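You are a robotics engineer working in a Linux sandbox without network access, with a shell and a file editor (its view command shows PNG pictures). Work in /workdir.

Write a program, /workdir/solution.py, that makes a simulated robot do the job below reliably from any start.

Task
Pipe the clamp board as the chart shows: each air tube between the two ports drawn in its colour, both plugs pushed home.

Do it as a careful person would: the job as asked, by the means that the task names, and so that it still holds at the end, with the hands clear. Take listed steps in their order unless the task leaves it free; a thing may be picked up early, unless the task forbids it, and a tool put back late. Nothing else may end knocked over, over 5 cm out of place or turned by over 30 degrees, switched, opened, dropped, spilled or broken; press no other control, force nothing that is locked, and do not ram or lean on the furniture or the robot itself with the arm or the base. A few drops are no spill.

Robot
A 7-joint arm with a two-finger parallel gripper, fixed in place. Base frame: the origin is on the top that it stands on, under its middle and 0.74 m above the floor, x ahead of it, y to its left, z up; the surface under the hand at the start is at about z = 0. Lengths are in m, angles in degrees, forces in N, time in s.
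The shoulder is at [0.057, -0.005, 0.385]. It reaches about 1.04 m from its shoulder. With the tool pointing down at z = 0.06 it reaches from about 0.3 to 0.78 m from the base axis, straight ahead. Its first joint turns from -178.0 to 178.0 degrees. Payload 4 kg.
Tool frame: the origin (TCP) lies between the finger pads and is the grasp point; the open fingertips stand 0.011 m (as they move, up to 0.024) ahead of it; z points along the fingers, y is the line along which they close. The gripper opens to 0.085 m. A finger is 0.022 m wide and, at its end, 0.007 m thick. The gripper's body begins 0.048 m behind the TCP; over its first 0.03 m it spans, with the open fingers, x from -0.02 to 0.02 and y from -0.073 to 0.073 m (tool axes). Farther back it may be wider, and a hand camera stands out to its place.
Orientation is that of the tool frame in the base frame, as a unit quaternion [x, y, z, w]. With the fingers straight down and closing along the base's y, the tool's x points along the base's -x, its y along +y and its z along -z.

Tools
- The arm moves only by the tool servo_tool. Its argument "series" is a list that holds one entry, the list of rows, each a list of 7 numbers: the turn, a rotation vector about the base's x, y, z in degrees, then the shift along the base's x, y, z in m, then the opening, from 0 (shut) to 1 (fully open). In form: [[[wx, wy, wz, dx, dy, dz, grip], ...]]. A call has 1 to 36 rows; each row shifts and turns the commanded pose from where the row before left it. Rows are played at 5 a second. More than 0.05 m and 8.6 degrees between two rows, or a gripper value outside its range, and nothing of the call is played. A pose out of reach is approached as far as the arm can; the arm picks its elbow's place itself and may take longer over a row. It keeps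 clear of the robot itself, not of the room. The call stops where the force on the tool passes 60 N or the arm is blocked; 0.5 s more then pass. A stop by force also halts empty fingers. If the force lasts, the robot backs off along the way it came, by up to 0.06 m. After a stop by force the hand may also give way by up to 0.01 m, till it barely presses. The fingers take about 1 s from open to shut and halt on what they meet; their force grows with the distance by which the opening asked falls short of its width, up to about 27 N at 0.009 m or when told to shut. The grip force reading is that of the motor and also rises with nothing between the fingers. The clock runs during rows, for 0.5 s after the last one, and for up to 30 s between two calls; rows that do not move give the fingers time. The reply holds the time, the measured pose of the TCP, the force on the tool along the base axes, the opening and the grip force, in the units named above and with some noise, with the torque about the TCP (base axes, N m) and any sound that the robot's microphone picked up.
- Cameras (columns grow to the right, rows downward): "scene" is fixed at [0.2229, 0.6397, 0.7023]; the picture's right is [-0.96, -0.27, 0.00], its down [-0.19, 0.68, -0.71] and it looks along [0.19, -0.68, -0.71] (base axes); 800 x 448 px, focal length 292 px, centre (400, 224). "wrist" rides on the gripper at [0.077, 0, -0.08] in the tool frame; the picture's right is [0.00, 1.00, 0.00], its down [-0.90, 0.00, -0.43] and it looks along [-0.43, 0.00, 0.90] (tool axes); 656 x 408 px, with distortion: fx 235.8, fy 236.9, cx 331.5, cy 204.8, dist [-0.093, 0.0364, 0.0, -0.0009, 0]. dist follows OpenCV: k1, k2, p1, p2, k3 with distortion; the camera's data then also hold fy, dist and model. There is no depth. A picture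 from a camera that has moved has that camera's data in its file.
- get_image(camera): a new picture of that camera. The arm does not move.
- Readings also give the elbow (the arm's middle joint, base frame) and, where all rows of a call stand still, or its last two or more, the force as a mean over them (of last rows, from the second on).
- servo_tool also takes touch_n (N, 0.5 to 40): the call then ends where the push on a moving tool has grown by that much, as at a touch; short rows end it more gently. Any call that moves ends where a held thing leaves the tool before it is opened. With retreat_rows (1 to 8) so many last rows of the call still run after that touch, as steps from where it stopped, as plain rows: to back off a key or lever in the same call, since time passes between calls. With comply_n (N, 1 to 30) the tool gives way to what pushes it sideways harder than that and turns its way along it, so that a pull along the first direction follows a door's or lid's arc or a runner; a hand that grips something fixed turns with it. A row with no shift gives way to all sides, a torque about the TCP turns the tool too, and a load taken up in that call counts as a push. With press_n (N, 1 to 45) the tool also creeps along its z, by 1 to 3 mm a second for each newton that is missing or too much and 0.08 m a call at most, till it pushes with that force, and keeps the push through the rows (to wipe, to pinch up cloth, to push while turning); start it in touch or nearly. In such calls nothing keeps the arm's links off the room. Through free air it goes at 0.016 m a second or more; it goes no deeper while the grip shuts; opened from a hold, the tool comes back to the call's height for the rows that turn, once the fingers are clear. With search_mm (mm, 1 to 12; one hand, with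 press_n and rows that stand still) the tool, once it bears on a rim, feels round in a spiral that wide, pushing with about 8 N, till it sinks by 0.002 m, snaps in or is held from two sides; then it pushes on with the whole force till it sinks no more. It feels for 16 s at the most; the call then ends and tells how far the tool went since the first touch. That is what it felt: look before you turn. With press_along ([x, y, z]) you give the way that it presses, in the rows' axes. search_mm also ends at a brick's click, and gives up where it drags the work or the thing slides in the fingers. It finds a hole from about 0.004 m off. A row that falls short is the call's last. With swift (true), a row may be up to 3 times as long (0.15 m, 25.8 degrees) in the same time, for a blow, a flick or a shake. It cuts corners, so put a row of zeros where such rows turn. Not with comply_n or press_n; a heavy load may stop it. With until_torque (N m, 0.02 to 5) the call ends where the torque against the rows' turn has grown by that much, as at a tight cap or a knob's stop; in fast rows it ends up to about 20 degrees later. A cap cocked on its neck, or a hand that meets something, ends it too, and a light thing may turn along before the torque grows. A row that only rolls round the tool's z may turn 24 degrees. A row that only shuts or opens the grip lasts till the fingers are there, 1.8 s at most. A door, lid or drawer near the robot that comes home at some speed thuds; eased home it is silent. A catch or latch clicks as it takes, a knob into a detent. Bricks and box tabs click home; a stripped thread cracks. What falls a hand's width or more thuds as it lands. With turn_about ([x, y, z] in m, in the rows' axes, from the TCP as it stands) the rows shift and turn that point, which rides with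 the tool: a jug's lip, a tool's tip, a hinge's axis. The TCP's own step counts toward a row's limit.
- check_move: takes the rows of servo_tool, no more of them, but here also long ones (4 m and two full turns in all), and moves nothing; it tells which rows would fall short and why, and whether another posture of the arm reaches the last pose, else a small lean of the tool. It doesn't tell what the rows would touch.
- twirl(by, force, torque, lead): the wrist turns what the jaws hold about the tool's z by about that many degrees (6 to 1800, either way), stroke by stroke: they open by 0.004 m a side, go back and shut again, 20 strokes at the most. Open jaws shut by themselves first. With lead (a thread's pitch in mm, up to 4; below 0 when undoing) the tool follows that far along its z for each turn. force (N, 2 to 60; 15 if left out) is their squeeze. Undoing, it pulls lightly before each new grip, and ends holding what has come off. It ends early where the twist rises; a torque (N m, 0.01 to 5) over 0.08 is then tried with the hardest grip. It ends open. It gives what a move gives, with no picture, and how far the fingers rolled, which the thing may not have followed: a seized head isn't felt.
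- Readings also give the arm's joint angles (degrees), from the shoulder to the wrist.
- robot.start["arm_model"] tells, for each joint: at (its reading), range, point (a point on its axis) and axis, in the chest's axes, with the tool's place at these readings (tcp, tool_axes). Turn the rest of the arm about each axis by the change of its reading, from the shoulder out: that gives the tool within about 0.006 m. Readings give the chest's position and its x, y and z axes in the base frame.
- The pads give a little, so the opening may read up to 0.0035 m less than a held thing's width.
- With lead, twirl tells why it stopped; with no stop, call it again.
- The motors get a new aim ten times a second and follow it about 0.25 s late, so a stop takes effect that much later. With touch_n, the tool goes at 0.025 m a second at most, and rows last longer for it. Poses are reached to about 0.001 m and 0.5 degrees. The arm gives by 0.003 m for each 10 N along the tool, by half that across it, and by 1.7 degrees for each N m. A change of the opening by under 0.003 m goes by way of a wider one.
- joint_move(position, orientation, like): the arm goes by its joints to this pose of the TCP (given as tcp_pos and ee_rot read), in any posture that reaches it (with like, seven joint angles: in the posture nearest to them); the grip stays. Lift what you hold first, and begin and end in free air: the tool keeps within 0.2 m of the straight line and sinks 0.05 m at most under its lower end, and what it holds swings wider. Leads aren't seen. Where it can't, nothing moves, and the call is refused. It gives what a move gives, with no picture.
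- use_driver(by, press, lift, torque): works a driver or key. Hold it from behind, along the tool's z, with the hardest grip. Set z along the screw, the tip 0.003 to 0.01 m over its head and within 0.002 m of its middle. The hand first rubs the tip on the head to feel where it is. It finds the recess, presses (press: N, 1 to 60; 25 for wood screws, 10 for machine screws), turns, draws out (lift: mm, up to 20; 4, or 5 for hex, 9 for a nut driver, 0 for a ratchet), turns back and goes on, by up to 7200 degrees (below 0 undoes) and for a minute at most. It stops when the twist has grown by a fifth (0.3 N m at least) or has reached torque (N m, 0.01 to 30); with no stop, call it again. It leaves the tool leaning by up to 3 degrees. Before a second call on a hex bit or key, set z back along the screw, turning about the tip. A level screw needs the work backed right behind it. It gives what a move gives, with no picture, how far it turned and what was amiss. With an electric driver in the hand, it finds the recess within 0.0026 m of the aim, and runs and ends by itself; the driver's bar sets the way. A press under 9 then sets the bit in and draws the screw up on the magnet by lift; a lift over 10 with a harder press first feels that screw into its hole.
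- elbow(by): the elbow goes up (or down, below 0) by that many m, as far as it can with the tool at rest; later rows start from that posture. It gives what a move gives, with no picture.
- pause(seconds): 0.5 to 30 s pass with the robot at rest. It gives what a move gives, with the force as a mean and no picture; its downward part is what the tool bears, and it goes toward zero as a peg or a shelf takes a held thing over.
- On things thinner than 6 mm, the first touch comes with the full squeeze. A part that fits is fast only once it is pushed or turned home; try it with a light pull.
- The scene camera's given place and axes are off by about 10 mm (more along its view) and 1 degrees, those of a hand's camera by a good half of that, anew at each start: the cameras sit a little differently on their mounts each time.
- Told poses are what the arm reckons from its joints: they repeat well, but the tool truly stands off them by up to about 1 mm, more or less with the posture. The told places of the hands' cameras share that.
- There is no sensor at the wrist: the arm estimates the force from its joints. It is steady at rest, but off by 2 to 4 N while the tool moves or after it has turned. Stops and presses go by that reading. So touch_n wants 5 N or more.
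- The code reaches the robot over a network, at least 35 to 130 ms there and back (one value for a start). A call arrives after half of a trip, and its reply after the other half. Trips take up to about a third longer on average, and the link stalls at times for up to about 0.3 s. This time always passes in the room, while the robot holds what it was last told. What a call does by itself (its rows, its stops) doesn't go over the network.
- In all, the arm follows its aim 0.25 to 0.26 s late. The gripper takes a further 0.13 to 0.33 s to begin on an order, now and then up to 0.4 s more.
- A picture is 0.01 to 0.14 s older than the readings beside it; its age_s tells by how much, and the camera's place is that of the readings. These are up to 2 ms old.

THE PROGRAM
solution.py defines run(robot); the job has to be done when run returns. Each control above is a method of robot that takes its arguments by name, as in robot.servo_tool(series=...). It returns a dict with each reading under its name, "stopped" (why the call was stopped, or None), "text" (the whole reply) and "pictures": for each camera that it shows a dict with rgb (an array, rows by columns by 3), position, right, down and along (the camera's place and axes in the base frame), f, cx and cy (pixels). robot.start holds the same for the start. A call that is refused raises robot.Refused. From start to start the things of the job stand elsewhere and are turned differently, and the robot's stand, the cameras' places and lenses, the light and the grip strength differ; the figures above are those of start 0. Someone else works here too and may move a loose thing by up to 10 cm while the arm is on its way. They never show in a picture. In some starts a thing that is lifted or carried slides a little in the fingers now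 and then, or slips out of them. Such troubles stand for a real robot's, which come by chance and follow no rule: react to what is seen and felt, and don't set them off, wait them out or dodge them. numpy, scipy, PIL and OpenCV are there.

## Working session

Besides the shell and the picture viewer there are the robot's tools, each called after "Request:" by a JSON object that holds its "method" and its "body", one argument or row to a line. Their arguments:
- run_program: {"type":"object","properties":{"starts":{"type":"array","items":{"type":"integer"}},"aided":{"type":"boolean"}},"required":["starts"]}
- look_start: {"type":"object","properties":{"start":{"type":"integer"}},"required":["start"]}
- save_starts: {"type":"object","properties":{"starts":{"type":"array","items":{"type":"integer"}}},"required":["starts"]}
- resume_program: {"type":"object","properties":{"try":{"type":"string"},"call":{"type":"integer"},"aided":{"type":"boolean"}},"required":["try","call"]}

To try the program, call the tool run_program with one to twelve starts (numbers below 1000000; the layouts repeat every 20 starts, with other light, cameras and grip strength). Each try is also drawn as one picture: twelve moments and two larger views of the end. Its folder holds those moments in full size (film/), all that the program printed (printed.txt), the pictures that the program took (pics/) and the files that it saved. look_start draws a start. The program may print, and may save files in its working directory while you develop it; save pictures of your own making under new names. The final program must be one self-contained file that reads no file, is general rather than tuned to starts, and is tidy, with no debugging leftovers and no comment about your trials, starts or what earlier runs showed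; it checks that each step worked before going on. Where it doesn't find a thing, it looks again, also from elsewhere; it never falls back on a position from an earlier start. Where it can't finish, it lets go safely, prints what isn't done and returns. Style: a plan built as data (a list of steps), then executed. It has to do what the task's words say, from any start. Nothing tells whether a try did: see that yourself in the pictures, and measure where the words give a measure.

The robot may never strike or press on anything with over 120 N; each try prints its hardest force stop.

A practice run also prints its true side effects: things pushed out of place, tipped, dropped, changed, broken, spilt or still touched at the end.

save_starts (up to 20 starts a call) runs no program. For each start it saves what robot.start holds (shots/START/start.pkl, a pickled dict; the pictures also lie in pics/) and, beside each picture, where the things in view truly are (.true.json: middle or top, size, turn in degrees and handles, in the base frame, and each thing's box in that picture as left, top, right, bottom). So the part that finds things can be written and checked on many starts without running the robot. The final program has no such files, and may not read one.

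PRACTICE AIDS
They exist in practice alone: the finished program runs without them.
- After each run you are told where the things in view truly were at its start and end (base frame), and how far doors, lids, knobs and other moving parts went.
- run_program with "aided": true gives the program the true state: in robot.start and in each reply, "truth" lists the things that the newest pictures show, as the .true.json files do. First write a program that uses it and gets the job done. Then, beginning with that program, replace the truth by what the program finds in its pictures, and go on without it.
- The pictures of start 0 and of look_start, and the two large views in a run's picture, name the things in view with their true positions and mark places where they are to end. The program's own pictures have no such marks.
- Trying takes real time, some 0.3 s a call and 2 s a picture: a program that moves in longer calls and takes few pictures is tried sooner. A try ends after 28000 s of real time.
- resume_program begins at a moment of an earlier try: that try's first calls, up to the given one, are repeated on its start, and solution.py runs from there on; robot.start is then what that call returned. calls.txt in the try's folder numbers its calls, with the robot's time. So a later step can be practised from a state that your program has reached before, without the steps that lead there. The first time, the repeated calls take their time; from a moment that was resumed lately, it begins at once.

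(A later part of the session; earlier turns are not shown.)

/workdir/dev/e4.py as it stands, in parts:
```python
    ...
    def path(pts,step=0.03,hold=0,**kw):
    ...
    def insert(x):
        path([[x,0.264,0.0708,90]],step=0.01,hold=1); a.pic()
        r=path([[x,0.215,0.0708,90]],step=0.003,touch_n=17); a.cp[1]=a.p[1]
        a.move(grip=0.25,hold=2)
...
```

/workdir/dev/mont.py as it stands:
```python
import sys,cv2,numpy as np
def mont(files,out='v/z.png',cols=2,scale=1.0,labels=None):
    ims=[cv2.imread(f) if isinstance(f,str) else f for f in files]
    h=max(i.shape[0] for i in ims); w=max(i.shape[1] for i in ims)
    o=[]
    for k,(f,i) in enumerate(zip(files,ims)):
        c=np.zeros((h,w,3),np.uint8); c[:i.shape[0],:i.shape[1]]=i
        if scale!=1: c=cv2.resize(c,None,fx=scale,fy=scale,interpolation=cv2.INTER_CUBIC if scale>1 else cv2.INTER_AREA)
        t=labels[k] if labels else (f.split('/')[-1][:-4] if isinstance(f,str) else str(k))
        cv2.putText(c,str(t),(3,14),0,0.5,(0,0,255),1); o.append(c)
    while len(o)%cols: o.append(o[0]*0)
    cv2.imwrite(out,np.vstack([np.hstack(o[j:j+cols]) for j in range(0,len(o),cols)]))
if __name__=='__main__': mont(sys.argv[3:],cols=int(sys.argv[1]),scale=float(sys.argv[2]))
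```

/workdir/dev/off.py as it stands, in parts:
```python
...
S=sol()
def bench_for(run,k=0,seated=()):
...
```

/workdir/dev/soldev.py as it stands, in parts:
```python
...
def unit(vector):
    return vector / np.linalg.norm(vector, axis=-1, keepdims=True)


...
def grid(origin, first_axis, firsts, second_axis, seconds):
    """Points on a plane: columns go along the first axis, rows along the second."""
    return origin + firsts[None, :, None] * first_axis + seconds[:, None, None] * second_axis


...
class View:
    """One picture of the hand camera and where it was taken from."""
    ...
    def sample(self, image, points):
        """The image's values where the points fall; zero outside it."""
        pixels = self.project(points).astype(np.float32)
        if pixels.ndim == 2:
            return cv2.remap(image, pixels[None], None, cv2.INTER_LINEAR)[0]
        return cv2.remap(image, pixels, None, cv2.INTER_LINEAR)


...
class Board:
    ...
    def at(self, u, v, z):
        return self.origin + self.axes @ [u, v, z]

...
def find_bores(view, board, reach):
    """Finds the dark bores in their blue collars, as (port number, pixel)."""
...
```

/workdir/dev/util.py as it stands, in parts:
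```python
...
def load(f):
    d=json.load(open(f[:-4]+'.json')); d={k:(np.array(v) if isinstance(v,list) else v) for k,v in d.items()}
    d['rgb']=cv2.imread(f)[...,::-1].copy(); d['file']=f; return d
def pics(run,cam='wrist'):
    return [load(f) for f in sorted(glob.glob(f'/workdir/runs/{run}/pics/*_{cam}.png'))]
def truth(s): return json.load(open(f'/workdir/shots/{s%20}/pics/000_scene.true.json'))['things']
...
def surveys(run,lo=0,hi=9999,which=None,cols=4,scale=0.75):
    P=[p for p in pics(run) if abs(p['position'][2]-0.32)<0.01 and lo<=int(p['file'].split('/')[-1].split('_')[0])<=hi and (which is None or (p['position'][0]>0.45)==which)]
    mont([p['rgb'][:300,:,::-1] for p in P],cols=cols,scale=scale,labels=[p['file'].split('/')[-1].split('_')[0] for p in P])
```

```bash
cd /workdir; grep -v "      at" runs/016_start37/log.txt | cut -c1-150; grep -h "table" runs/016_*/log.txt | cut -c1-80; grep -h calibrate runs/016_*/log.txt | cut -c1-150; python3 - <<'E'
import sys; sys.path.insert(0,'/workdir/dev')
from off import *
B=bench_for('016_start37'); b=B.board
P=pics('016_start37')[-6:-3]; ims=[]
for p in P:
    v=S.View(p,B.camera); ims.append(np.clip(v.rgb,0,255).astype('u1')[...,::-1])
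slope = S.unit(0.2 * S.UP - 0.13 * b.out)
sheet = S.grid(b.at(0, -0.08, 0.116), b.along, np.arange(0.015, 0.425, .001), slope, np.arange(0, 0.25, .001))
for p in P:
    v=S.View(p,B.camera); ims.append(cv2.resize(np.clip(v.sample(v.rgb,sheet),0,255).astype('u1')[...,::-1],None,fx=1.6,fy=1.6))
    dots=[]
    for colour in S.HUES:
        tint = cv2.GaussianBlur(v.sample(v.tints[colour], sheet), (0, 0), 3.5)
        for _ in range(2):
            row, column = np.unravel_index(tint.argmax(), tint.shape)
            dots.append((int(column), int(row), colour[0],round(float(tint.max()),2)))
            cv2.circle(tint, (int(column), int(row)), 18, 0, -1)
    print(sorted(dots))
mont(ims,cols=3,scale=.8)
E
```

```text
  18.4 calibrate 26 26 0.073 [-0.0071  0.0067  0.0039 -0.0024  0.012   0.0069  0.2556  0.2274  0.0073  0.0052]
  18.4 table 0.26 -0.384 [0.9817 0.9959 1.0234]
  25.9 TROUBLE Reading the chart the chart could not be read
  32.7 TROUBLE Reading the chart the chart could not be read
  22.8 table 0.26 -0.43 [0.9664 0.9913 1.0455]
  22.1 table 0.26 -0.43 [0.9715 0.9871 1.0442]
  21.0 table 0.26 -0.43 [0.9505 0.9774 1.0812]
  26.9 table 0.258 -0.428 [0.9222 0.9731 1.1261]
  21.1 table 0.26 -0.43 [0.9697 0.972  1.0639]
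  23.5 table 0.26 -0.428 [0.9606 0.9956 1.0476]
  22.6 table 0.26 -0.43 [0.9113 0.9765 1.1381]
  26.3 table 0.26 -0.43 [0.9699 0.9855 1.0479]
  26.2 table 0.26 -0.43 [0.9212 0.9877 1.1087]
  21.7 table 0.26 -0.432 [0.9461 0.9728 1.0928]
  23.4 table 0.26 -0.43 [0.976  0.9717 1.0567]
  18.4 table 0.26 -0.384 [0.9817 0.9959 1.0234]
  22.8 calibrate 38 36 0.166 [-0.0024  0.0043  0.0001  0.0016 -0.001   0.0001  0.2601  0.2294  0.0018 -0.0006]
  22.1 calibrate 40 39 0.086 [-0.0003  0.0017  0.0083  0.0034 -0.0014 -0.0063  0.2598  0.2308  0.0016 -0.0015]
  21.0 calibrate 38 37 0.0943 [-0.0021  0.0012 -0.0054 -0.0097 -0.0017  0.0107  0.2596  0.2307  0.0011 -0.0006]
  26.9 calibrate 42 36 0.2359 [-0.0002 -0.0034  0.0044  0.001  -0.0021  0.0015  0.2598  0.2299  0.0013  0.0004]
  21.1 calibrate 37 34 0.0879 [-0.0026  0.0058 -0.0059 -0.0003  0.0062  0.0037  0.2602  0.23    0.0013  0.0005]
  23.5 calibrate 40 39 0.1119 [ 0.0058  0.0048 -0.0024  0.0108 -0.0038  0.0049  0.2593  0.2303  0.0013  0.0006]
  22.6 calibrate 41 33 0.2083 [ 0.0005 -0.0066  0.0049 -0.0044  0.      0.0044  0.2605  0.2297  0.0006 -0.0001]
  26.3 calibrate 38 37 0.0506 [ 0.0017 -0.001  -0.001  -0.0049  0.0032  0.0019  0.2603  0.2302  0.0009 -0.0012]
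  26.2 calibrate 40 38 0.0543 [-0.0016 -0.0034 -0.0042 -0.002  -0.0005  0.0067  0.2596  0.23    0.0011  0.0006]
  21.7 calibrate 42 40 0.0988 [0.0045 0.0004 0.0041 0.0081 0.0018 0.0038 0.2598 0.2299 0.001  0.0004]
  23.4 calibrate 40 35 0.1949 [-0.0012 -0.003  -0.0008  0.0061  0.0105 -0.0011  0.2586  0.2289  0.0012  0.0028]
  18.4 calibrate 26 26 0.073 [-0.0071  0.0067  0.0039 -0.0024  0.012   0.0069  0.2556  0.2274  0.0073  0.0052]
[(92, 140, 'b', 0.49), (144, 114, 'o', 0.3), (144, 140, 'o', 0.5), (174, 140, 'b', 0.49), (203, 140, 'r', 0.49), (233, 140, 'g', 0.39), (278, 140, 'g', 0.38), (307, 140, 'y', 0.5), (316, 98, 'y', 0.31), (353, 139, 'r', 0.52)]
[(92, 140, 'b', 0.48), (134, 41, 'o', 0.3), (144, 140, 'o', 0.5), (173, 140, 'b', 0.49), (203, 140, 'r', 0.48), (233, 140, 'g', 0.38), (277, 140, 'g', 0.37), (307, 140, 'y', 0.5), (315, 99, 'y', 0.3), (353, 139, 'r', 0.51)]
[(92, 139, 'b', 0.48), (144, 100, 'o', 0.28), (144, 139, 'o', 0.49), (174, 139, 'b', 0.48), (203, 139, 'r', 0.48), (233, 139, 'g', 0.37), (278, 139, 'g', 0.36), (307, 139, 'y', 0.49), (316, 98, 'y', 0.3), (352, 139, 'r', 0.49)]
```

View /workdir/v/z.png

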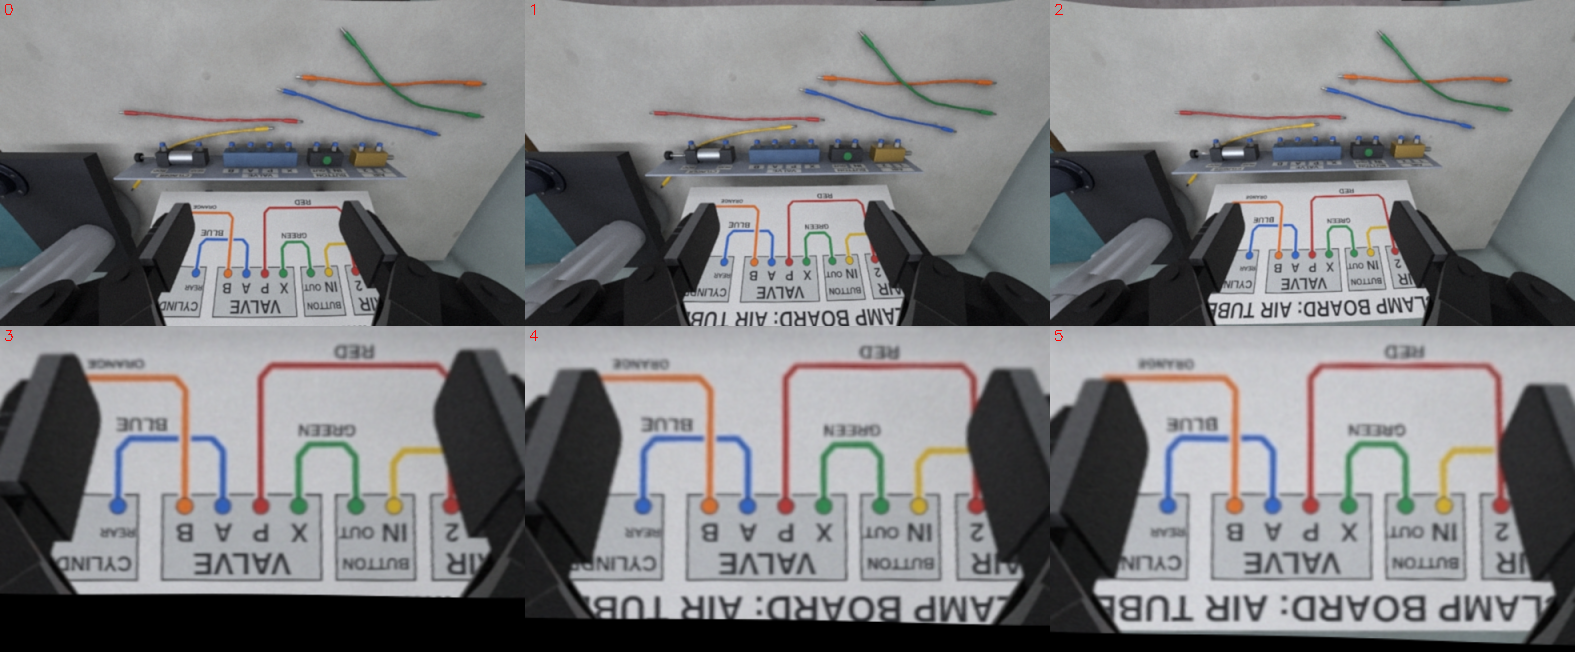

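```bash
cd /workdir && sed -E 's/F \[[^]]*\] gap/gap/' runs/016_start37/log.txt | cut -c1-150 | head -20; python3 - <<'E'
import sys; sys.path.insert(0,'/workdir/dev')
from off import *
ims=[]
for r in ('016_start37','016_start36'):
    B=bench_for(r); P=pics(r); print([(round(p['f']),round(p['cx']),round(p['cy']),p['dist'],p.get('age_s')) for p in P[2:3]],[p.get('age_s') for p in P[:10]])
    for p in P[2:10] if '37' in r else [P[3],P[4],P[6],P[9]]:
        v=S.View(p,B.camera); im=np.clip(v.rgb,0,255).astype('u1')[...,::-1].copy()
        for n,px in S.find_bores(v,B.board,.003): cv2.circle(im,tuple(np.rint(px).astype(int).tolist()),3,(0,255,0),-1)
        ims.append(im)
mont(ims,cols=4,scale=.62)
E
```

```text
   1.3       at [0.4559 0.0632 0.4296] 180.0 -0.1 gap 0.0853    elbow [0.245, -0.17, 0.723] J7 133.1
   4.6       at [0.446  0.2855 0.4299] 102.5 0.3 gap 0.0853    elbow [0.362, -0.0129, 0.678] J7 29.0
   5.7       at [0.4459 0.2852 0.4299] 102.5 0.3 gap 0.0853   {'by': 0.3} elbow [0.348, -0.0121, 0.6919] J7 31.7
   6.7       at [0.4458 0.2852 0.4298] 102.6 0.3 gap 0.0853   {'by': 0.3} elbow [0.348, -0.0121, 0.6919] J7 31.7
   7.6       at [0.4458 0.2852 0.4298] 102.6 0.3 gap 0.0853   {'by': 0.3} elbow [0.348, -0.0121, 0.6919] J7 31.7
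   8.5       at [0.4459 0.2852 0.4298] 102.6 0.3 gap 0.0853   {'by': 0.3} elbow [0.348, -0.0121, 0.6919] J7 31.7
   9.7       at [0.4472 0.2856 0.4308] 102.0 0.3 gap 0.0853    elbow [0.3478, -0.011, 0.692] J7 31.5
  10.7       at [0.4718 0.2853 0.3998] 100.8 0.4 gap 0.0853    elbow [0.3819, -0.014, 0.6562] J7 28.2
  11.7       at [0.4726 0.2846 0.3991] 100.8 0.4 gap 0.0853    elbow [0.3819, -0.015, 0.6561] J7 28.3
  12.7       at [0.4775 0.2847 0.3807] 97.5 0.0 gap 0.0853    elbow [0.387, -0.014, 0.6491] J7 25.1
  15.3       at [0.4624 0.2911 0.0898] 90.6 -0.0 gap 0.0853    elbow [0.477, -0.0209, 0.4361] J7 -2.2
  16.4       at [0.4603 0.2903 0.0895] 91.6 -0.0 gap 0.0853    elbow [0.48, -0.023, 0.399] J7 -2.1
  17.4       at [0.4604 0.2903 0.0897] 91.6 -0.0 gap 0.0853    elbow [0.48, -0.0229, 0.3998] J7 -2.1
  18.4       at [0.4374 0.2887 0.0897] 91.6 0.1 gap 0.0853    elbow [0.4801, -0.022, 0.4019] J7 -6.5
  18.4 calibrate 26 26 0.073 [-0.0071  0.0067  0.0039 -0.0024  0.012   0.0069  0.2556  0.2274  0.0073  0.0052]
  18.4 table 0.26 -0.384 [0.9817 0.9959 1.0234]
  21.2       at [0.4792 0.2873 0.3533] 90.5 0.3 gap 0.0853    elbow [0.4109, -0.0178, 0.6161] J7 14.0
  22.2       at [0.4824 0.2865 0.3659] 90.0 0.7 gap 0.0853    elbow [0.408, -0.0184, 0.6209] J7 14.7
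  23.0       at [0.4813 0.2863 0.3763] 90.0 0.7 gap 0.0853    elbow [0.4002, -0.017, 0.6319] J7 15.9
  24.1       at [0.4818 0.2858 0.3854] 89.5 0.6 gap 0.0853    elbow [0.3978, -0.0149, 0.6349] J7 15.7
[(236, 332, 205, array([-0.093 ,  0.0364,  0.    , -0.0009,  0.    ]), 0.029)] [0.031, 0.04, 0.029, 0.028, 0.02, 0.04, 0.039, 0.02, 0.039, 0.039]
[(236, 332, 205, array([-0.093 ,  0.0364,  0.    , -0.0009,  0.    ]), 0.092)] [0.076, 0.098, 0.092, 0.088, 0.086, 0.1, 0.073, 0.071, 0.087, 0.082]
```

View /workdir/v/z.png

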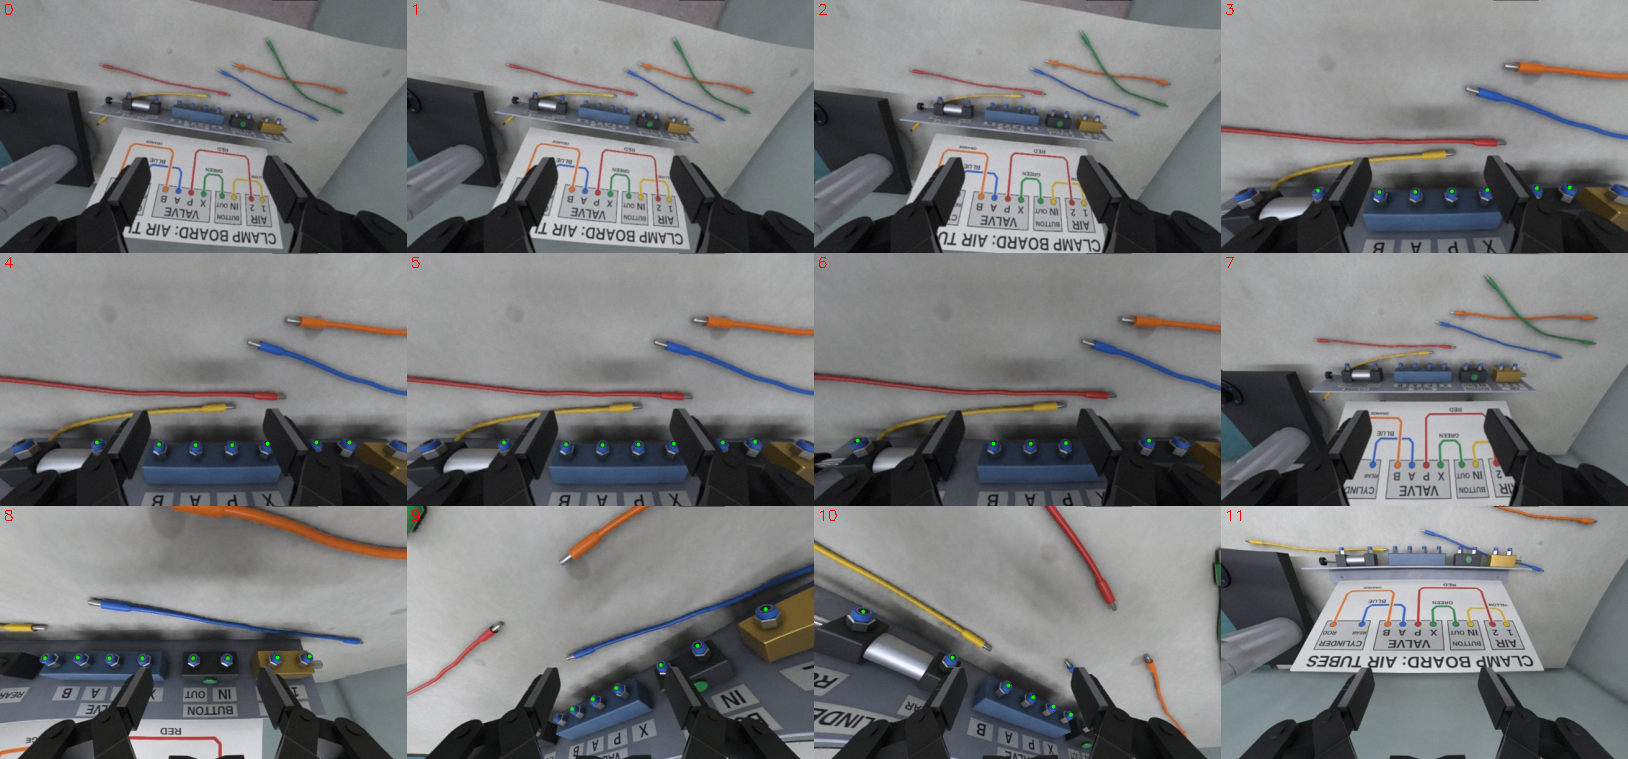

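Request:
{"method": "save_starts", "body": {
  "starts": [37,24,33,34]
}}

```text
shots/37: start.pkl, pics/000_scene.true.json, pics/000_wrist.true.json
shots/24: start.pkl, pics/000_scene.true.json, pics/000_wrist.true.json
shots/33: start.pkl, pics/000_scene.true.json, pics/000_wrist.true.json
shots/34: start.pkl, pics/000_scene.true.json, pics/000_wrist.true.json
```

```bash
cd /workdir && python3 - <<'E'
import pickle,glob
for s in list(range(20))+[24,33,34,37]:
    d=pickle.load(open(f'/workdir/shots/{s}/start.pkl','rb')); print(s,d['tcp_pos'],d['joint angles'],d['chest position'])
E
for s in 20 24 34; do grep -c "'by'" runs/016_start$s/log.txt; done;  sed -E 's/F \[[^]]*\] gap/gap/' runs/016_start24/log.txt | cut -c1-150 | head -8
```

```text
0 [0.4244, 0.1033, 0.3976] [-30.7, 21.1, -63.6, 94.8, 19.4, 76.3, 143.9] [0.0, -0.0001, 0.3847]
1 [0.11, 0.4464, 0.3525] [78.9, 22.1, -6.6, 89.2, 2.6, 68.9, 94.1] [-0.0001, -0.0, 0.3848]
2 [0.4344, 0.2751, 0.391] [22.4, 23.8, -21.1, 80.8, 8.7, 77.0, 136.5] [0.0, -0.0001, 0.3848]
3 [0.2199, 0.358, 0.3588] [63.1, 14.3, -3.3, 99.0, 0.9, 66.7, 113.3] [-0.0001, -0.0002, 0.3846]
4 [0.1929, 0.4173, 0.3687] [68.4, 19.7, -5.1, 89.4, 1.7, 70.9, 106.1] [-0.0001, 0.0, 0.3848]
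5 [0.5308, -0.1165, 0.3521] [16.9, 32.3, 51.6, 83.5, -25.5, 76.4, -143.5] [0.0001, 0.0001, 0.3848]
6 [0.219, 0.384, 0.3115] [63.6, 20.3, -4.9, 100.2, 2.0, 59.6, 110.8] [0.0, 0.0001, 0.3849]
7 [0.2574, 0.381, 0.3417] [59.4, 20.0, -4.1, 94.4, 1.5, 65.7, 116.1] [0.0, 0.0001, 0.3847]
8 [0.4905, -0.1071, 0.3767] [16.4, 23.3, 44.9, 88.7, -16.8, 74.9, -149.5] [0.0, 0.0001, 0.3848]
9 [0.1953, 0.4104, 0.2934] [65.8, 23.7, -8.0, 98.9, 3.8, 57.7, 104.9] [0.0002, 0.0, 0.3848]
10 [0.4172, 0.1783, 0.3073] [0.7, 22.3, -34.7, 102.7, 14.5, 59.5, 139.1] [-0.0, -0.0002, 0.3848]
11 [0.1068, 0.4472, 0.3168] [79.3, 24.1, -6.6, 93.1, 3.0, 62.9, 93.4] [0.0, -0.0001, 0.385]
12 [0.3165, 0.3815, 0.3499] [51.9, 23.5, -5.8, 87.4, 2.5, 69.2, 121.8] [-0.0001, -0.0, 0.3847]
13 [0.381, 0.1719, 0.3782] [-9.2, 14.5, -46.2, 100.0, 11.1, 70.2, 140.1] [0.0, 0.0001, 0.3848]
14 [0.4853, 0.2533, 0.2972] [14.4, 33.3, -26.3, 85.4, 15.6, 64.9, 136.4] [-0.0, 0.0, 0.3847]
15 [0.4784, 0.1569, 0.3412] [-10.8, 29.9, -48.5, 90.0, 23.2, 70.8, 138.3] [-0.0, 0.0, 0.3848]
16 [0.4643, 0.283, 0.3105] [22.9, 31.1, -19.0, 84.6, 10.6, 66.0, 136.4] [0.0001, -0.0001, 0.3848]
17 [0.5706, -0.1076, 0.2929] [15.4, 40.3, 49.3, 81.8, -31.1, 72.0, -143.2] [-0.0, 0.0001, 0.3849]
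18 [0.4174, 0.2085, 0.2946] [8.3, 24.3, -30.2, 101.6, 14.1, 57.9, 136.1] [0.0001, -0.0, 0.3847]
19 [0.1151, 0.4795, 0.3414] [79.2, 26.9, -6.3, 83.7, 3.0, 69.6, 94.1] [-0.0, 0.0001, 0.3848]
24 [0.1799, 0.5124, 0.2912] [77.8, 34.8, 2.0, 79.6, -1.2, 65.7, 104.3] [-0.0001, 0.0001, 0.3848]
33 [0.484, 0.0335, 0.3731] [-32.0, 26.8, -54.9, 90.2, 22.5, 74.7, 154.1] [-0.0001, -0.0001, 0.3849]
34 [0.5364, 0.0893, 0.3508] [-20.6, 36.8, -55.2, 81.1, 30.3, 77.6, 144.5] [-0.0001, 0.0002, 0.3849]
37 [0.456, 0.0631, 0.3982] [134.8, -39.0, 88.6, 94.1, 39.0, 87.6, 131.5] [0.0001, 0.0001, 0.3848]
44
46
186
   1.4       at [0.1797 0.5121 0.4302] 180.0 0.0 gap 0.0853    elbow [0.11, 0.2049, 0.749] J7 104.1
   4.8       at [0.4446 0.321  0.4299] 89.8 0.2 gap 0.0853    elbow [0.1802, 0.1531, 0.758] J7 59.0
   5.6       at [0.4443 0.3213 0.4301] 90.2 0.2 gap 0.0853   {'by': 0.3} elbow [0.1802, 0.1531, 0.758] J7 59.0
   6.5       at [0.4443 0.3213 0.43  ] 90.2 0.2 gap 0.0853   {'by': 0.3} elbow [0.1802, 0.1531, 0.758] J7 59.0
   7.4       at [0.4443 0.3213 0.43  ] 90.2 0.2 gap 0.0853   {'by': 0.3} elbow [0.1802, 0.1531, 0.758] J7 59.0
   8.3       at [0.4443 0.3213 0.43  ] 90.2 0.2 gap 0.0853   {'by': 0.3} elbow [0.1802, 0.1531, 0.758] J7 59.0
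  12.0       at [0.7079 0.2833 0.1508] 90.2 -0.3 gap 0.0853    elbow [0.4151, 0.185, 0.5151] J7 72.5
  13.2       at [0.7097 0.2815 0.0896] 90.6 0.2 gap 0.0853    elbow [0.4229, 0.1868, 0.4879] J7 73.9
```

```bash
cd /workdir && grep -v "      at" runs/016_start34/log.txt | grep -vE "depth|in hand|inspect|plug " | sed 's/array//g' | cut -c1-150 | awk '$1>120' | grep -E "move|rake|PLUG|TROUBLE|option (blue|orange)" | awk '!(/option/ && seen[$3 substr($7,1,5) substr($9,1,4)]++)' | head -60; python3 -c "
import sys; sys.path.insert(0,'dev')
from util import *
surveys('016_start34',lo=100,hi=330,which=False,cols=4,scale=0.6)
"
```

```text
 135.7    option blue len 0.4 [ 0.2807  0.0757  0.4703  0.0157  0.6631 -0.033 ] cost -0.223 None [] None
 135.7 rake [(([-0.0617, -0.0072,  0.0263]), 90, -35), (([-0.0617,  0.0846,  0.0268]), 90, -35)]
 160.5    option blue len 0.4 [ 0.281   0.0768  0.4703  0.0159  0.6633 -0.0325] cost -0.223 4 [] None
 169.8 move blue held 0.016 from 0.2966 0.0742 to -0.18 0.065 0.1115
 203.8    option blue len 0.396 [-0.1965  0.111   0.0033  0.0987  0.1996  0.0962] cost 0.777 68 [] None
 216.3 move blue held 0.272 from 0.0753 0.0989 to -0.057 0.065 0.1115
 228.9    option blue len 0.4 [-0.0766  0.1076  0.123   0.1116  0.3225  0.1096] cost 1.777 50 [] None
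 242.6 move blue held 0.2 from 0.1227 0.1109 to -0.129 0.065 0.1115
 257.5 rake [(([0.0195, 0.0451, 0.0263]), 90, -15), (([0.0195, 0.0732, 0.0268]), 90, -15)]
 276.7    option orange len 0.396 [-0.3585  0.0847 -0.1585  0.0933  0.0376  0.089 ] cost 8.8518 None ['yellow'] None
 276.7 rake [(([0.0461, 0.0539, 0.0263]), 90, -15), (([0.0461, 0.074 , 0.0268]), 90, -15)]
 308.2 move yellow held 0.248 from 0.0663 0.0751 to 0.024 0.17 0.2236
 321.6    option orange len 0.4 [-0.3585  0.0835 -0.1599  0.0944  0.039   0.0934] cost 0.8518 None [] None
 333.3 move yellow held 0.2 from 0.1397 0.2143 to -0.024 0.17 0.2236
 347.5 PLUG IN yellow 9
 369.9 TROUBLE Plugging the yellow tube into port 10 a move stopped: stopped in row 10: the held thing left the tool; the commanded pose is now the me
 372.7 PLUG IN yellow 9
 411.2 PLUG IN yellow 7
 449.6 PLUG IN red 8
 469.7 move red held 0.248 from -0.0109 0.1836 to 0.104 0.25 0.1862
 515.0 PLUG IN red 4
 551.2 PLUG IN green 6
 571.4 move green held 0.2 from -0.0948 0.1547 to -0.019 0.175 0.1862
 625.8 PLUG IN green 5
 662.4 PLUG IN blue 3
 672.3    option blue len 0.4 [-0.3331  0.1026 -0.1341  0.1089  0.0648  0.1012] cost -0.3725 None [] None
 672.3 TROUBLE Plugging the blue tube into port 4 there is no room to take the plug
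 673.6 PLUG IN blue 3
 681.2 TROUBLE Plugging the blue tube into port 4 there is no room to take the plug
 682.6 PLUG IN blue 3
 690.2    option blue len 0.396 [-0.3317  0.1018 -0.1313  0.1088  0.0647  0.0998] cost -0.3725 None [] None
 690.2 TROUBLE Plugging the blue tube into port 4 there is no room to take the plug
 691.5 PLUG IN blue 3
 695.5 TROUBLE Plugging the blue tube into port 4 there is no room to take the plug
 696.8 PLUG IN blue 3
 700.7 TROUBLE Plugging the blue tube into port 4 there is no room to take the plug
 702.1 PLUG IN blue 3
 709.6 TROUBLE Plugging the blue tube into port 4 there is no room to take the plug
 710.9 PLUG IN blue 1
 714.9 TROUBLE Plugging the blue tube into port 2 there is no room to take the plug
 716.1 PLUG IN blue 1
 723.7 TROUBLE Plugging the blue tube into port 2 there is no room to take the plug
 725.0 PLUG IN blue 1
 729.0 TROUBLE Plugging the blue tube into port 2 there is no room to take the plug
 730.3 PLUG IN blue 1
 737.8 TROUBLE Plugging the blue tube into port 2 there is no room to take the plug
 739.1 PLUG IN blue 1
 746.7 TROUBLE Plugging the blue tube into port 2 there is no room to take the plug
 748.0 PLUG IN blue 1
 755.5 TROUBLE Plugging the blue tube into port 2 there is no room to take the plug
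 756.9 PLUG IN orange 2
 764.4 TROUBLE Plugging the orange tube into port 3 there is no room to take the plug
 765.7 PLUG IN orange 2
 773.3 TROUBLE Plugging the orange tube into port 3 there is no room to take the plug
 774.6 PLUG IN orange 2
 782.2 TROUBLE Plugging the orange tube into port 3 there is no room to take the plug
 783.5 PLUG IN orange 2
 791.0 TROUBLE Plugging the orange tube into port 3 there is no room to take the plug
 792.4 PLUG IN orange 2
 797.3 TROUBLE Plugging the orange tube into port 3 there is no room to take the plug
```

View /workdir/v/z.png

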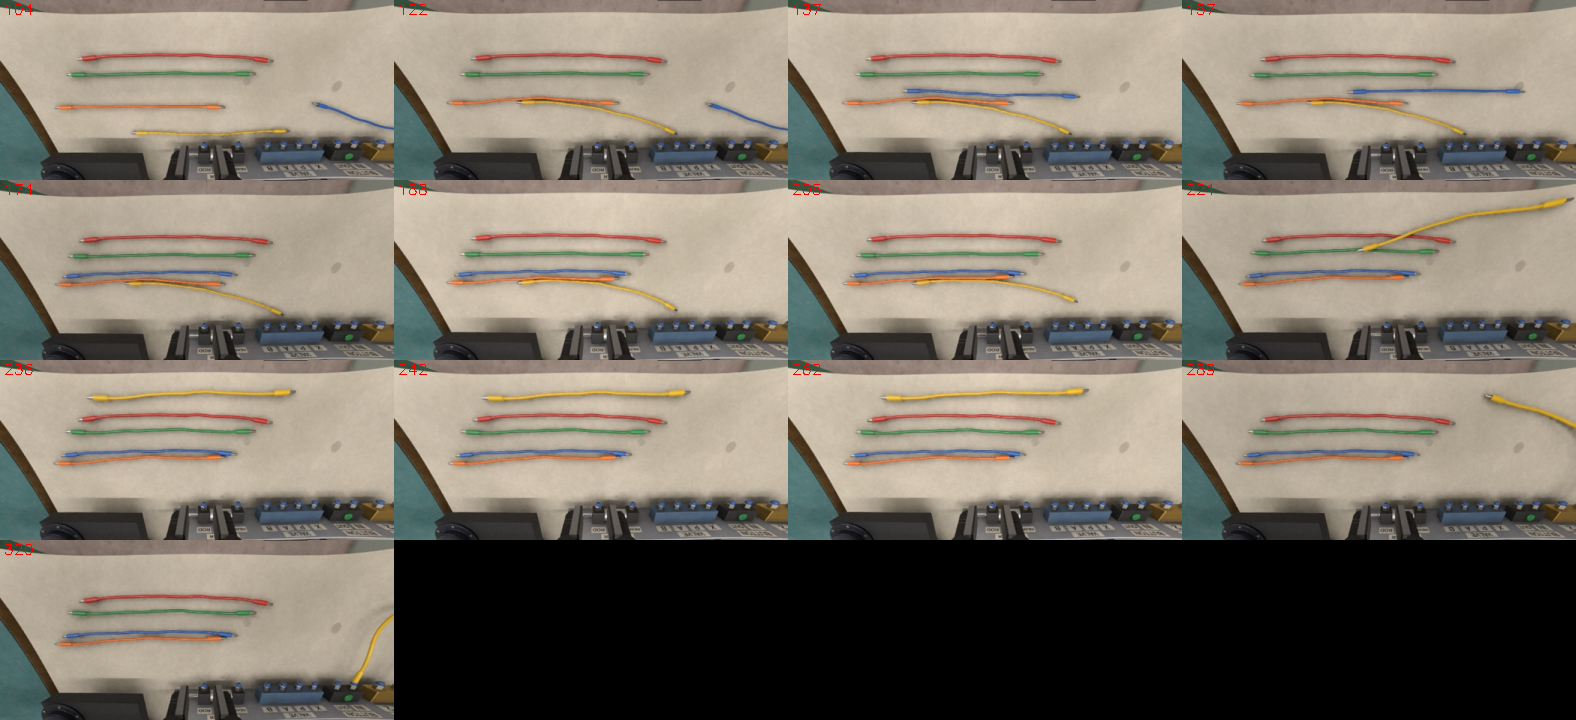

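```bash
cd /workdir && cat > dev/rep.py <<'E'
import sys,re,glob,numpy as np
sys.path.insert(0,'/workdir/dev')
from util import truth
np.set_printoptions(suppress=True,precision=3,linewidth=200)
for r in sorted(glob.glob(f'/workdir/runs/{sys.argv[1]}_*')):
    s=int(r.split('start')[1]); L=open(r+'/log.txt').read().splitlines()
    last={}; mv=[]; T=truth(s)
    for c in ('red','orange','yellow','green','blue'):
        m=[t['centre'][:2] for t in T if t['name']==c+' air tube']
        if m: last[c]=np.array(m[0])-[.26,.23]
    for l in L:
        m=re.search(r'option (\w+) len (\S+) \[(.*?)\]',l)
        if m and float(m[2])>.38:
            p=np.array(m[3].split(),float)[2:4]
            if m[1] in last and np.linalg.norm(p-last[m[1]])>.015: mv.append((l.split()[0],m[1],np.round(p-last[m[1]],3).tolist()))
            last[m[1]]=p
        m=re.search(r' (move|free) (\w+)',l)
        if m: last.pop(m[2],None)
        if ' rake ' in l or 'PLUG IN' in l: last={}
    n=lambda k:sum(k in l for l in L)
    ih=np.array([re.search(r'\[(.*?)\]',l)[1].split() for l in L if 'in hand' in l],float).reshape(-1,3)*1000
    tv=[float(re.search(r'\[(.*?)\]',l)[1].split()[1]) for l in L if ' tail ' in l and '[' in l]
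    d1=[float(l.split()[2]) for l in L if ' depth ' in l and len(l.split())==3]
    d2=[float(l.split()[2]) for l in L if ' depth ' in l and len(l.split())>3]
    F=max(np.linalg.norm(eval(re.search(r'F (\[.*?\])',l)[1])) for l in L if '      at' in l)
    print(s,'moves',n(' move ')-n('a move'),'rake',n(' rake '),'free',n(' free '),'slip',n('TROUBLE') and sum('left the tool' in l and 'TROUBLE' in l for l in L),'trouble',n('TROUBLE'),'search',n(' search '),'nosnap',sum(' depth ' in l and 'None' in l for l in L),
      'inhand',len(ih) and (round(float(ih[:,0].min()),1),round(float(ih[:,0].max()),1)),'tailv',tv and (min(tv),max(tv)),'d1',d1 and min(d1),'d2',d2 and (min(d2),max(d2)),'F',round(F),mv or '')
E
python3 dev/rep.py 016; grep -v "      at" runs/016_start31/log.txt | grep -A3 TROUBLE | grep -E "tail|option" | cut -c1-140;  grep -v "      at" runs/016_start23/log.txt | grep -A3 TROUBLE | grep -E "tail|option" | cut -c1-140; grep inspect runs/016_start24/log.txt | grep orange | head -3; grep inspect runs/016_start34/log.txt | grep -E "blue|orange" | head -4
```

```text
20 moves 13 rake 2 free 0 slip 0 trouble 0 search 0 nosnap 0 inhand (-1.2, 0.5) tailv (0.2101, 0.2227) d1 0.0041 d2 (0.0128, 0.0139) F 17 
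22 moves 10 rake 2 free 0 slip 0 trouble 0 search 1 nosnap 0 inhand (-1.5, 0.5) tailv (0.211, 0.2179) d1 -0.0014 d2 (0.013, 0.015) F 19 
23 moves 11 rake 1 free 0 slip 1 trouble 1 search 0 nosnap 0 inhand (-1.0, 0.5) tailv (0.2067, 0.2324) d1 0.0032 d2 (0.0124, 0.0145) F 14 
24 moves 9 rake 0 free 0 slip 0 trouble 36 search 0 nosnap 0 inhand (-1.1, 0.5) tailv (0.2081, 0.2288) d1 0.0043 d2 (0.013, 0.0143) F 16 
26 moves 10 rake 1 free 0 slip 0 trouble 0 search 0 nosnap 0 inhand (-1.0, -0.2) tailv (0.208, 0.2231) d1 0.0058 d2 (0.0129, 0.0137) F 7 
30 moves 10 rake 1 free 0 slip 0 trouble 0 search 1 nosnap 0 inhand (-1.8, 0.1) tailv (0.208, 0.2235) d1 -0.0011 d2 (0.0125, 0.014) F 16 
31 moves 11 rake 2 free 0 slip 4 trouble 4 search 1 nosnap 0 inhand (-1.3, 0.8) tailv (0.1785, 0.2595) d1 -0.0006 d2 (0.0129, 0.0143) F 18 
33 moves 12 rake 1 free 0 slip 0 trouble 0 search 0 nosnap 0 inhand (-1.6, -0.4) tailv (0.2062, 0.2201) d1 0.0039 d2 (0.0126, 0.0137) F 8 
34 moves 10 rake 5 free 0 slip 1 trouble 49 search 0 nosnap 0 inhand (-1.1, 0.7) tailv (0.1017, 0.221) d1 0.0042 d2 (0.0131, 0.014) F 18 
35 moves 19 rake 1 free 1 slip 0 trouble 0 search 0 nosnap 0 inhand (-1.3, 0.0) tailv (0.2068, 0.2416) d1 0.0041 d2 (0.013, 0.0139) F 6 
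36 moves 16 rake 3 free 0 slip 0 trouble 0 search 1 nosnap 0 inhand (-1.5, 1.0) tailv (0.211, 0.2252) d1 -0.0005 d2 (0.0126, 0.0143) F 11 
37 moves 0 rake 0 free 0 slip 0 trouble 2 search 0 nosnap 0 inhand 0 tailv [] d1 [] d2 [] F 4 
 393.3 tail red [0.1701 0.2431 0.004 ] 164.3166 0.412
 417.4 tail red [0.246  0.2595 0.004 ] 143.197 0.356
 651.6    option blue len 0.396 [-0.2042  0.1766 -0.0086  0.1315  0.1833  0.0891] cost -0.3725 50 [] None
 538.0 tail green [0.0604 0.2324 0.004 ] 166.8212 0.4
 668.5 inspect orange 0 [-0.      0.0016 -0.    ] 0.0371
 670.8 inspect orange 2 [-0.      0.0013 -0.    ] 0.0358
 796.6 inspect orange 0 [-0.      0.0017 -0.    ] 0.0379
 859.8 inspect blue 1 [ 0.      0.0024 -0.    ] 0.0464
 859.8 inspect orange 0 [ 0.     -0.0003 -0.    ] 0.047
 865.7 inspect blue 3 [ 0.0001 -0.0276  0.    ] 0.2613
 865.7 inspect orange 2 [-0.      0.0005 -0.    ] 0.0449
```

```bash
cd /workdir && for s in 22 30 31 36; do grep -B6 -A2 " search " runs/016_start$s/log.txt | sed -E 's/elbow.*//; s/\{.press.*//' | cut -c1-110 | sed -n '1,3p;6p;8p'; echo; done; grep " search " runs/016_start22/log.txt -A12 | grep -v "      at" | tail -8 | head -4 | cut -c1-250; for s in 35 36; do grep -E " (move|rake|free) |PLUG" runs/016_start$s/log.txt | sed 's/array//g' | cut -c1-110 | head -18; done
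```

```text
 386.9       at [0.6903 0.2662 0.0715] 90.0 -0.2 F [-1.9, -1.6, 2.3] gap 0.0096    
 386.9 in hand [-0.0006 -0.0001  0.    ] [-0.9999  0.0122  0.0038] 0.0037
 388.8       at [0.689  0.2612 0.073 ] 90.1 0.6 F [2.0, 10.4, -0.7] gap 0.0096   {'touch_n': 15} 
 394.4       at [0.69   0.2523 0.0712] 90.3 1.1 F [-0.3, 3.3, -0.1] gap 0.0096 stopped in row 3: it sank and b


 721.6       at [0.2595 0.2659 0.0703] 89.8 0.1 F [0.1, 1.2, 2.9] gap 0.0096    
 721.6 in hand [-0.0016 -0.001  -0.    ] [-0.9994 -0.0349  0.0016] 0.0007
 723.5       at [0.2592 0.2603 0.0708] 90.5 0.8 F [-1.3, 10.8, -0.8] gap 0.0096   {'touch_n': 15} 
 728.7       at [0.2595 0.2528 0.068 ] 90.5 0.9 F [0.0, -1.6, -1.1] gap 0.0096 stopped in row 3: it sank and b


 346.9       at [0.6895 0.2652 0.0687] 89.8 0.2 F [-0.3, -1.6, -1.0] gap 0.0096    
 346.9 in hand [-0.0007  0.0003 -0.    ] [-1.     -0.0001 -0.003 ] 0.0044
 348.7       at [0.6899 0.2596 0.0708] 90.2 1.1 F [0.4, 9.8, -1.4] gap 0.0096   {'touch_n': 15} 
 356.4       at [0.69   0.2513 0.0682] 90.3 1.1 F [0.5, 0.7, -0.7] gap 0.0096 stopped in row 3: it sank and be


 480.8       at [0.7281 0.2657 0.071 ] 90.0 0.2 F [2.7, 2.5, 1.4] gap 0.0095    
 480.8 in hand [-0.0014 -0.0001 -0.    ] [-0.9999  0.0145 -0.0015] 0.012
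 482.6       at [0.7284 0.2601 0.0709] 90.5 0.6 F [2.3, 10.2, -1.8] gap 0.0095   {'touch_n': 15} 
 488.1       at [0.7289 0.2514 0.0691] 90.2 1.0 F [0.9, 0.4, 0.9] gap 0.0095 stopped in row 3: it sank and bea


joints allow a turn about the tool's z of: [270.0, -120.0]
the tool went since the first touch: [0.0019, -0.0093, -0.0026]
chest position: [0.0001, -0.0002, 0.3847]
chest axes: [[1.0, -0.0001, 0.0], [0.0001, 1.0, 0.0], [0.0, 0.0, 1.0]]
  44.5 move yellow held 0.24 from 0.0319 0.1507 to 0.016 0.17 0.2236
  65.5 move orange held 0.2 from 0.3638 0.0897 to -0.164 0.03 0.0741
  94.1 move yellow held 0.216 from 0.1324 0.2221 to -0.008 0.17 0.2236
 117.8 move red held 0.2 from -0.0949 0.1508 to -0.059 0.135 0.1862
 143.9 move green held 0.072 from 0.4101 0.1437 to -0.18 0.1 0.1489
 172.6 move red held 0.2 from -0.0639 0.1885 to -0.059 0.135 0.1862
 196.7 move green held 0.2 from -0.0557 0.1444 to -0.094 0.1 0.1489
 221.5 move orange held 0.2 from -0.1678 0.0751 to -0.164 0.03 0.0741
 240.6 rake [(([0.371 , 0.0172, 0.0267]), 90, -25), (([0.371 , 0.0764, 0.0272]), 90, -25)]
 273.9 free blue [0.7706 0.1801 0.005 ] 0.1688 True
 339.0 move blue held 0.2 from 0.2476 0.122 to -0.129 0.065 0.1115
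 366.6 move blue held 0.2 from -0.1304 0.11 to -0.129 0.065 0.1115
 380.0 PLUG IN yellow 9
 426.1 PLUG IN yellow 7
 460.6 PLUG IN red 8
 498.2 PLUG IN red 4
 533.9 PLUG IN green 6
 552.3 move green held 0.2 from -0.094 0.1474 to -0.019 0.175 0.1862
  49.8 move red held 0.2 from -0.0065 0.1612 to -0.059 0.135 0.1862
  72.5 move green held 0.138 from 0.3653 0.2131 to -0.156 0.1 0.1489
  97.8 move orange held 0.112 from 0.432 0.1092 to -0.18 0.03 0.0741
 129.1 move orange held 0.2 from -0.0952 0.0732 to -0.164 0.03 0.0741
 144.9 rake [(([-0.0627, -0.0081,  0.0263]), 90, -35), (([-0.0627,  0.0851,  0.0268]), 90, -35)]
 168.4 rake [(([0.3175, 0.0102, 0.0263]), 90, -35), (([0.3175, 0.0817, 0.0268]), 90, -35)]
 201.5 move blue held 0.104 from 0.3292 0.0763 to -0.18 0.065 0.1115
 245.0 move blue held 0.128 from -0.1585 0.1104 to -0.18 0.065 0.1115
 257.6 rake [(([-0.1249,  0.0544,  0.0263]), 90, -15), (([-0.1249,  0.0746,  0.0268]), 90, -15)]
 289.8 move yellow held 0.376 from 0.0872 0.0743 to 0.152 0.17 0.2236
 311.6 move yellow held 0.336 from 0.1714 0.2174 to 0.112 0.17 0.2236
 332.7 move yellow held 0.208 from 0.1721 0.1962 to -0.016 0.17 0.2236
 357.6 move orange held 0.144 from -0.2091 0.0821 to -0.18 0.03 0.0741
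 380.7 move blue held 0.2 from -0.0387 0.1117 to -0.129 0.065 0.1115
 403.0 move orange held 0.2 from -0.1236 0.0736 to -0.164 0.03 0.0741
 420.2 PLUG IN yellow 9
 436.9 move yellow held 0.2 from -0.0273 0.2242 to 0.056 0.25 0.2236
 493.3 PLUG IN yellow 7
```

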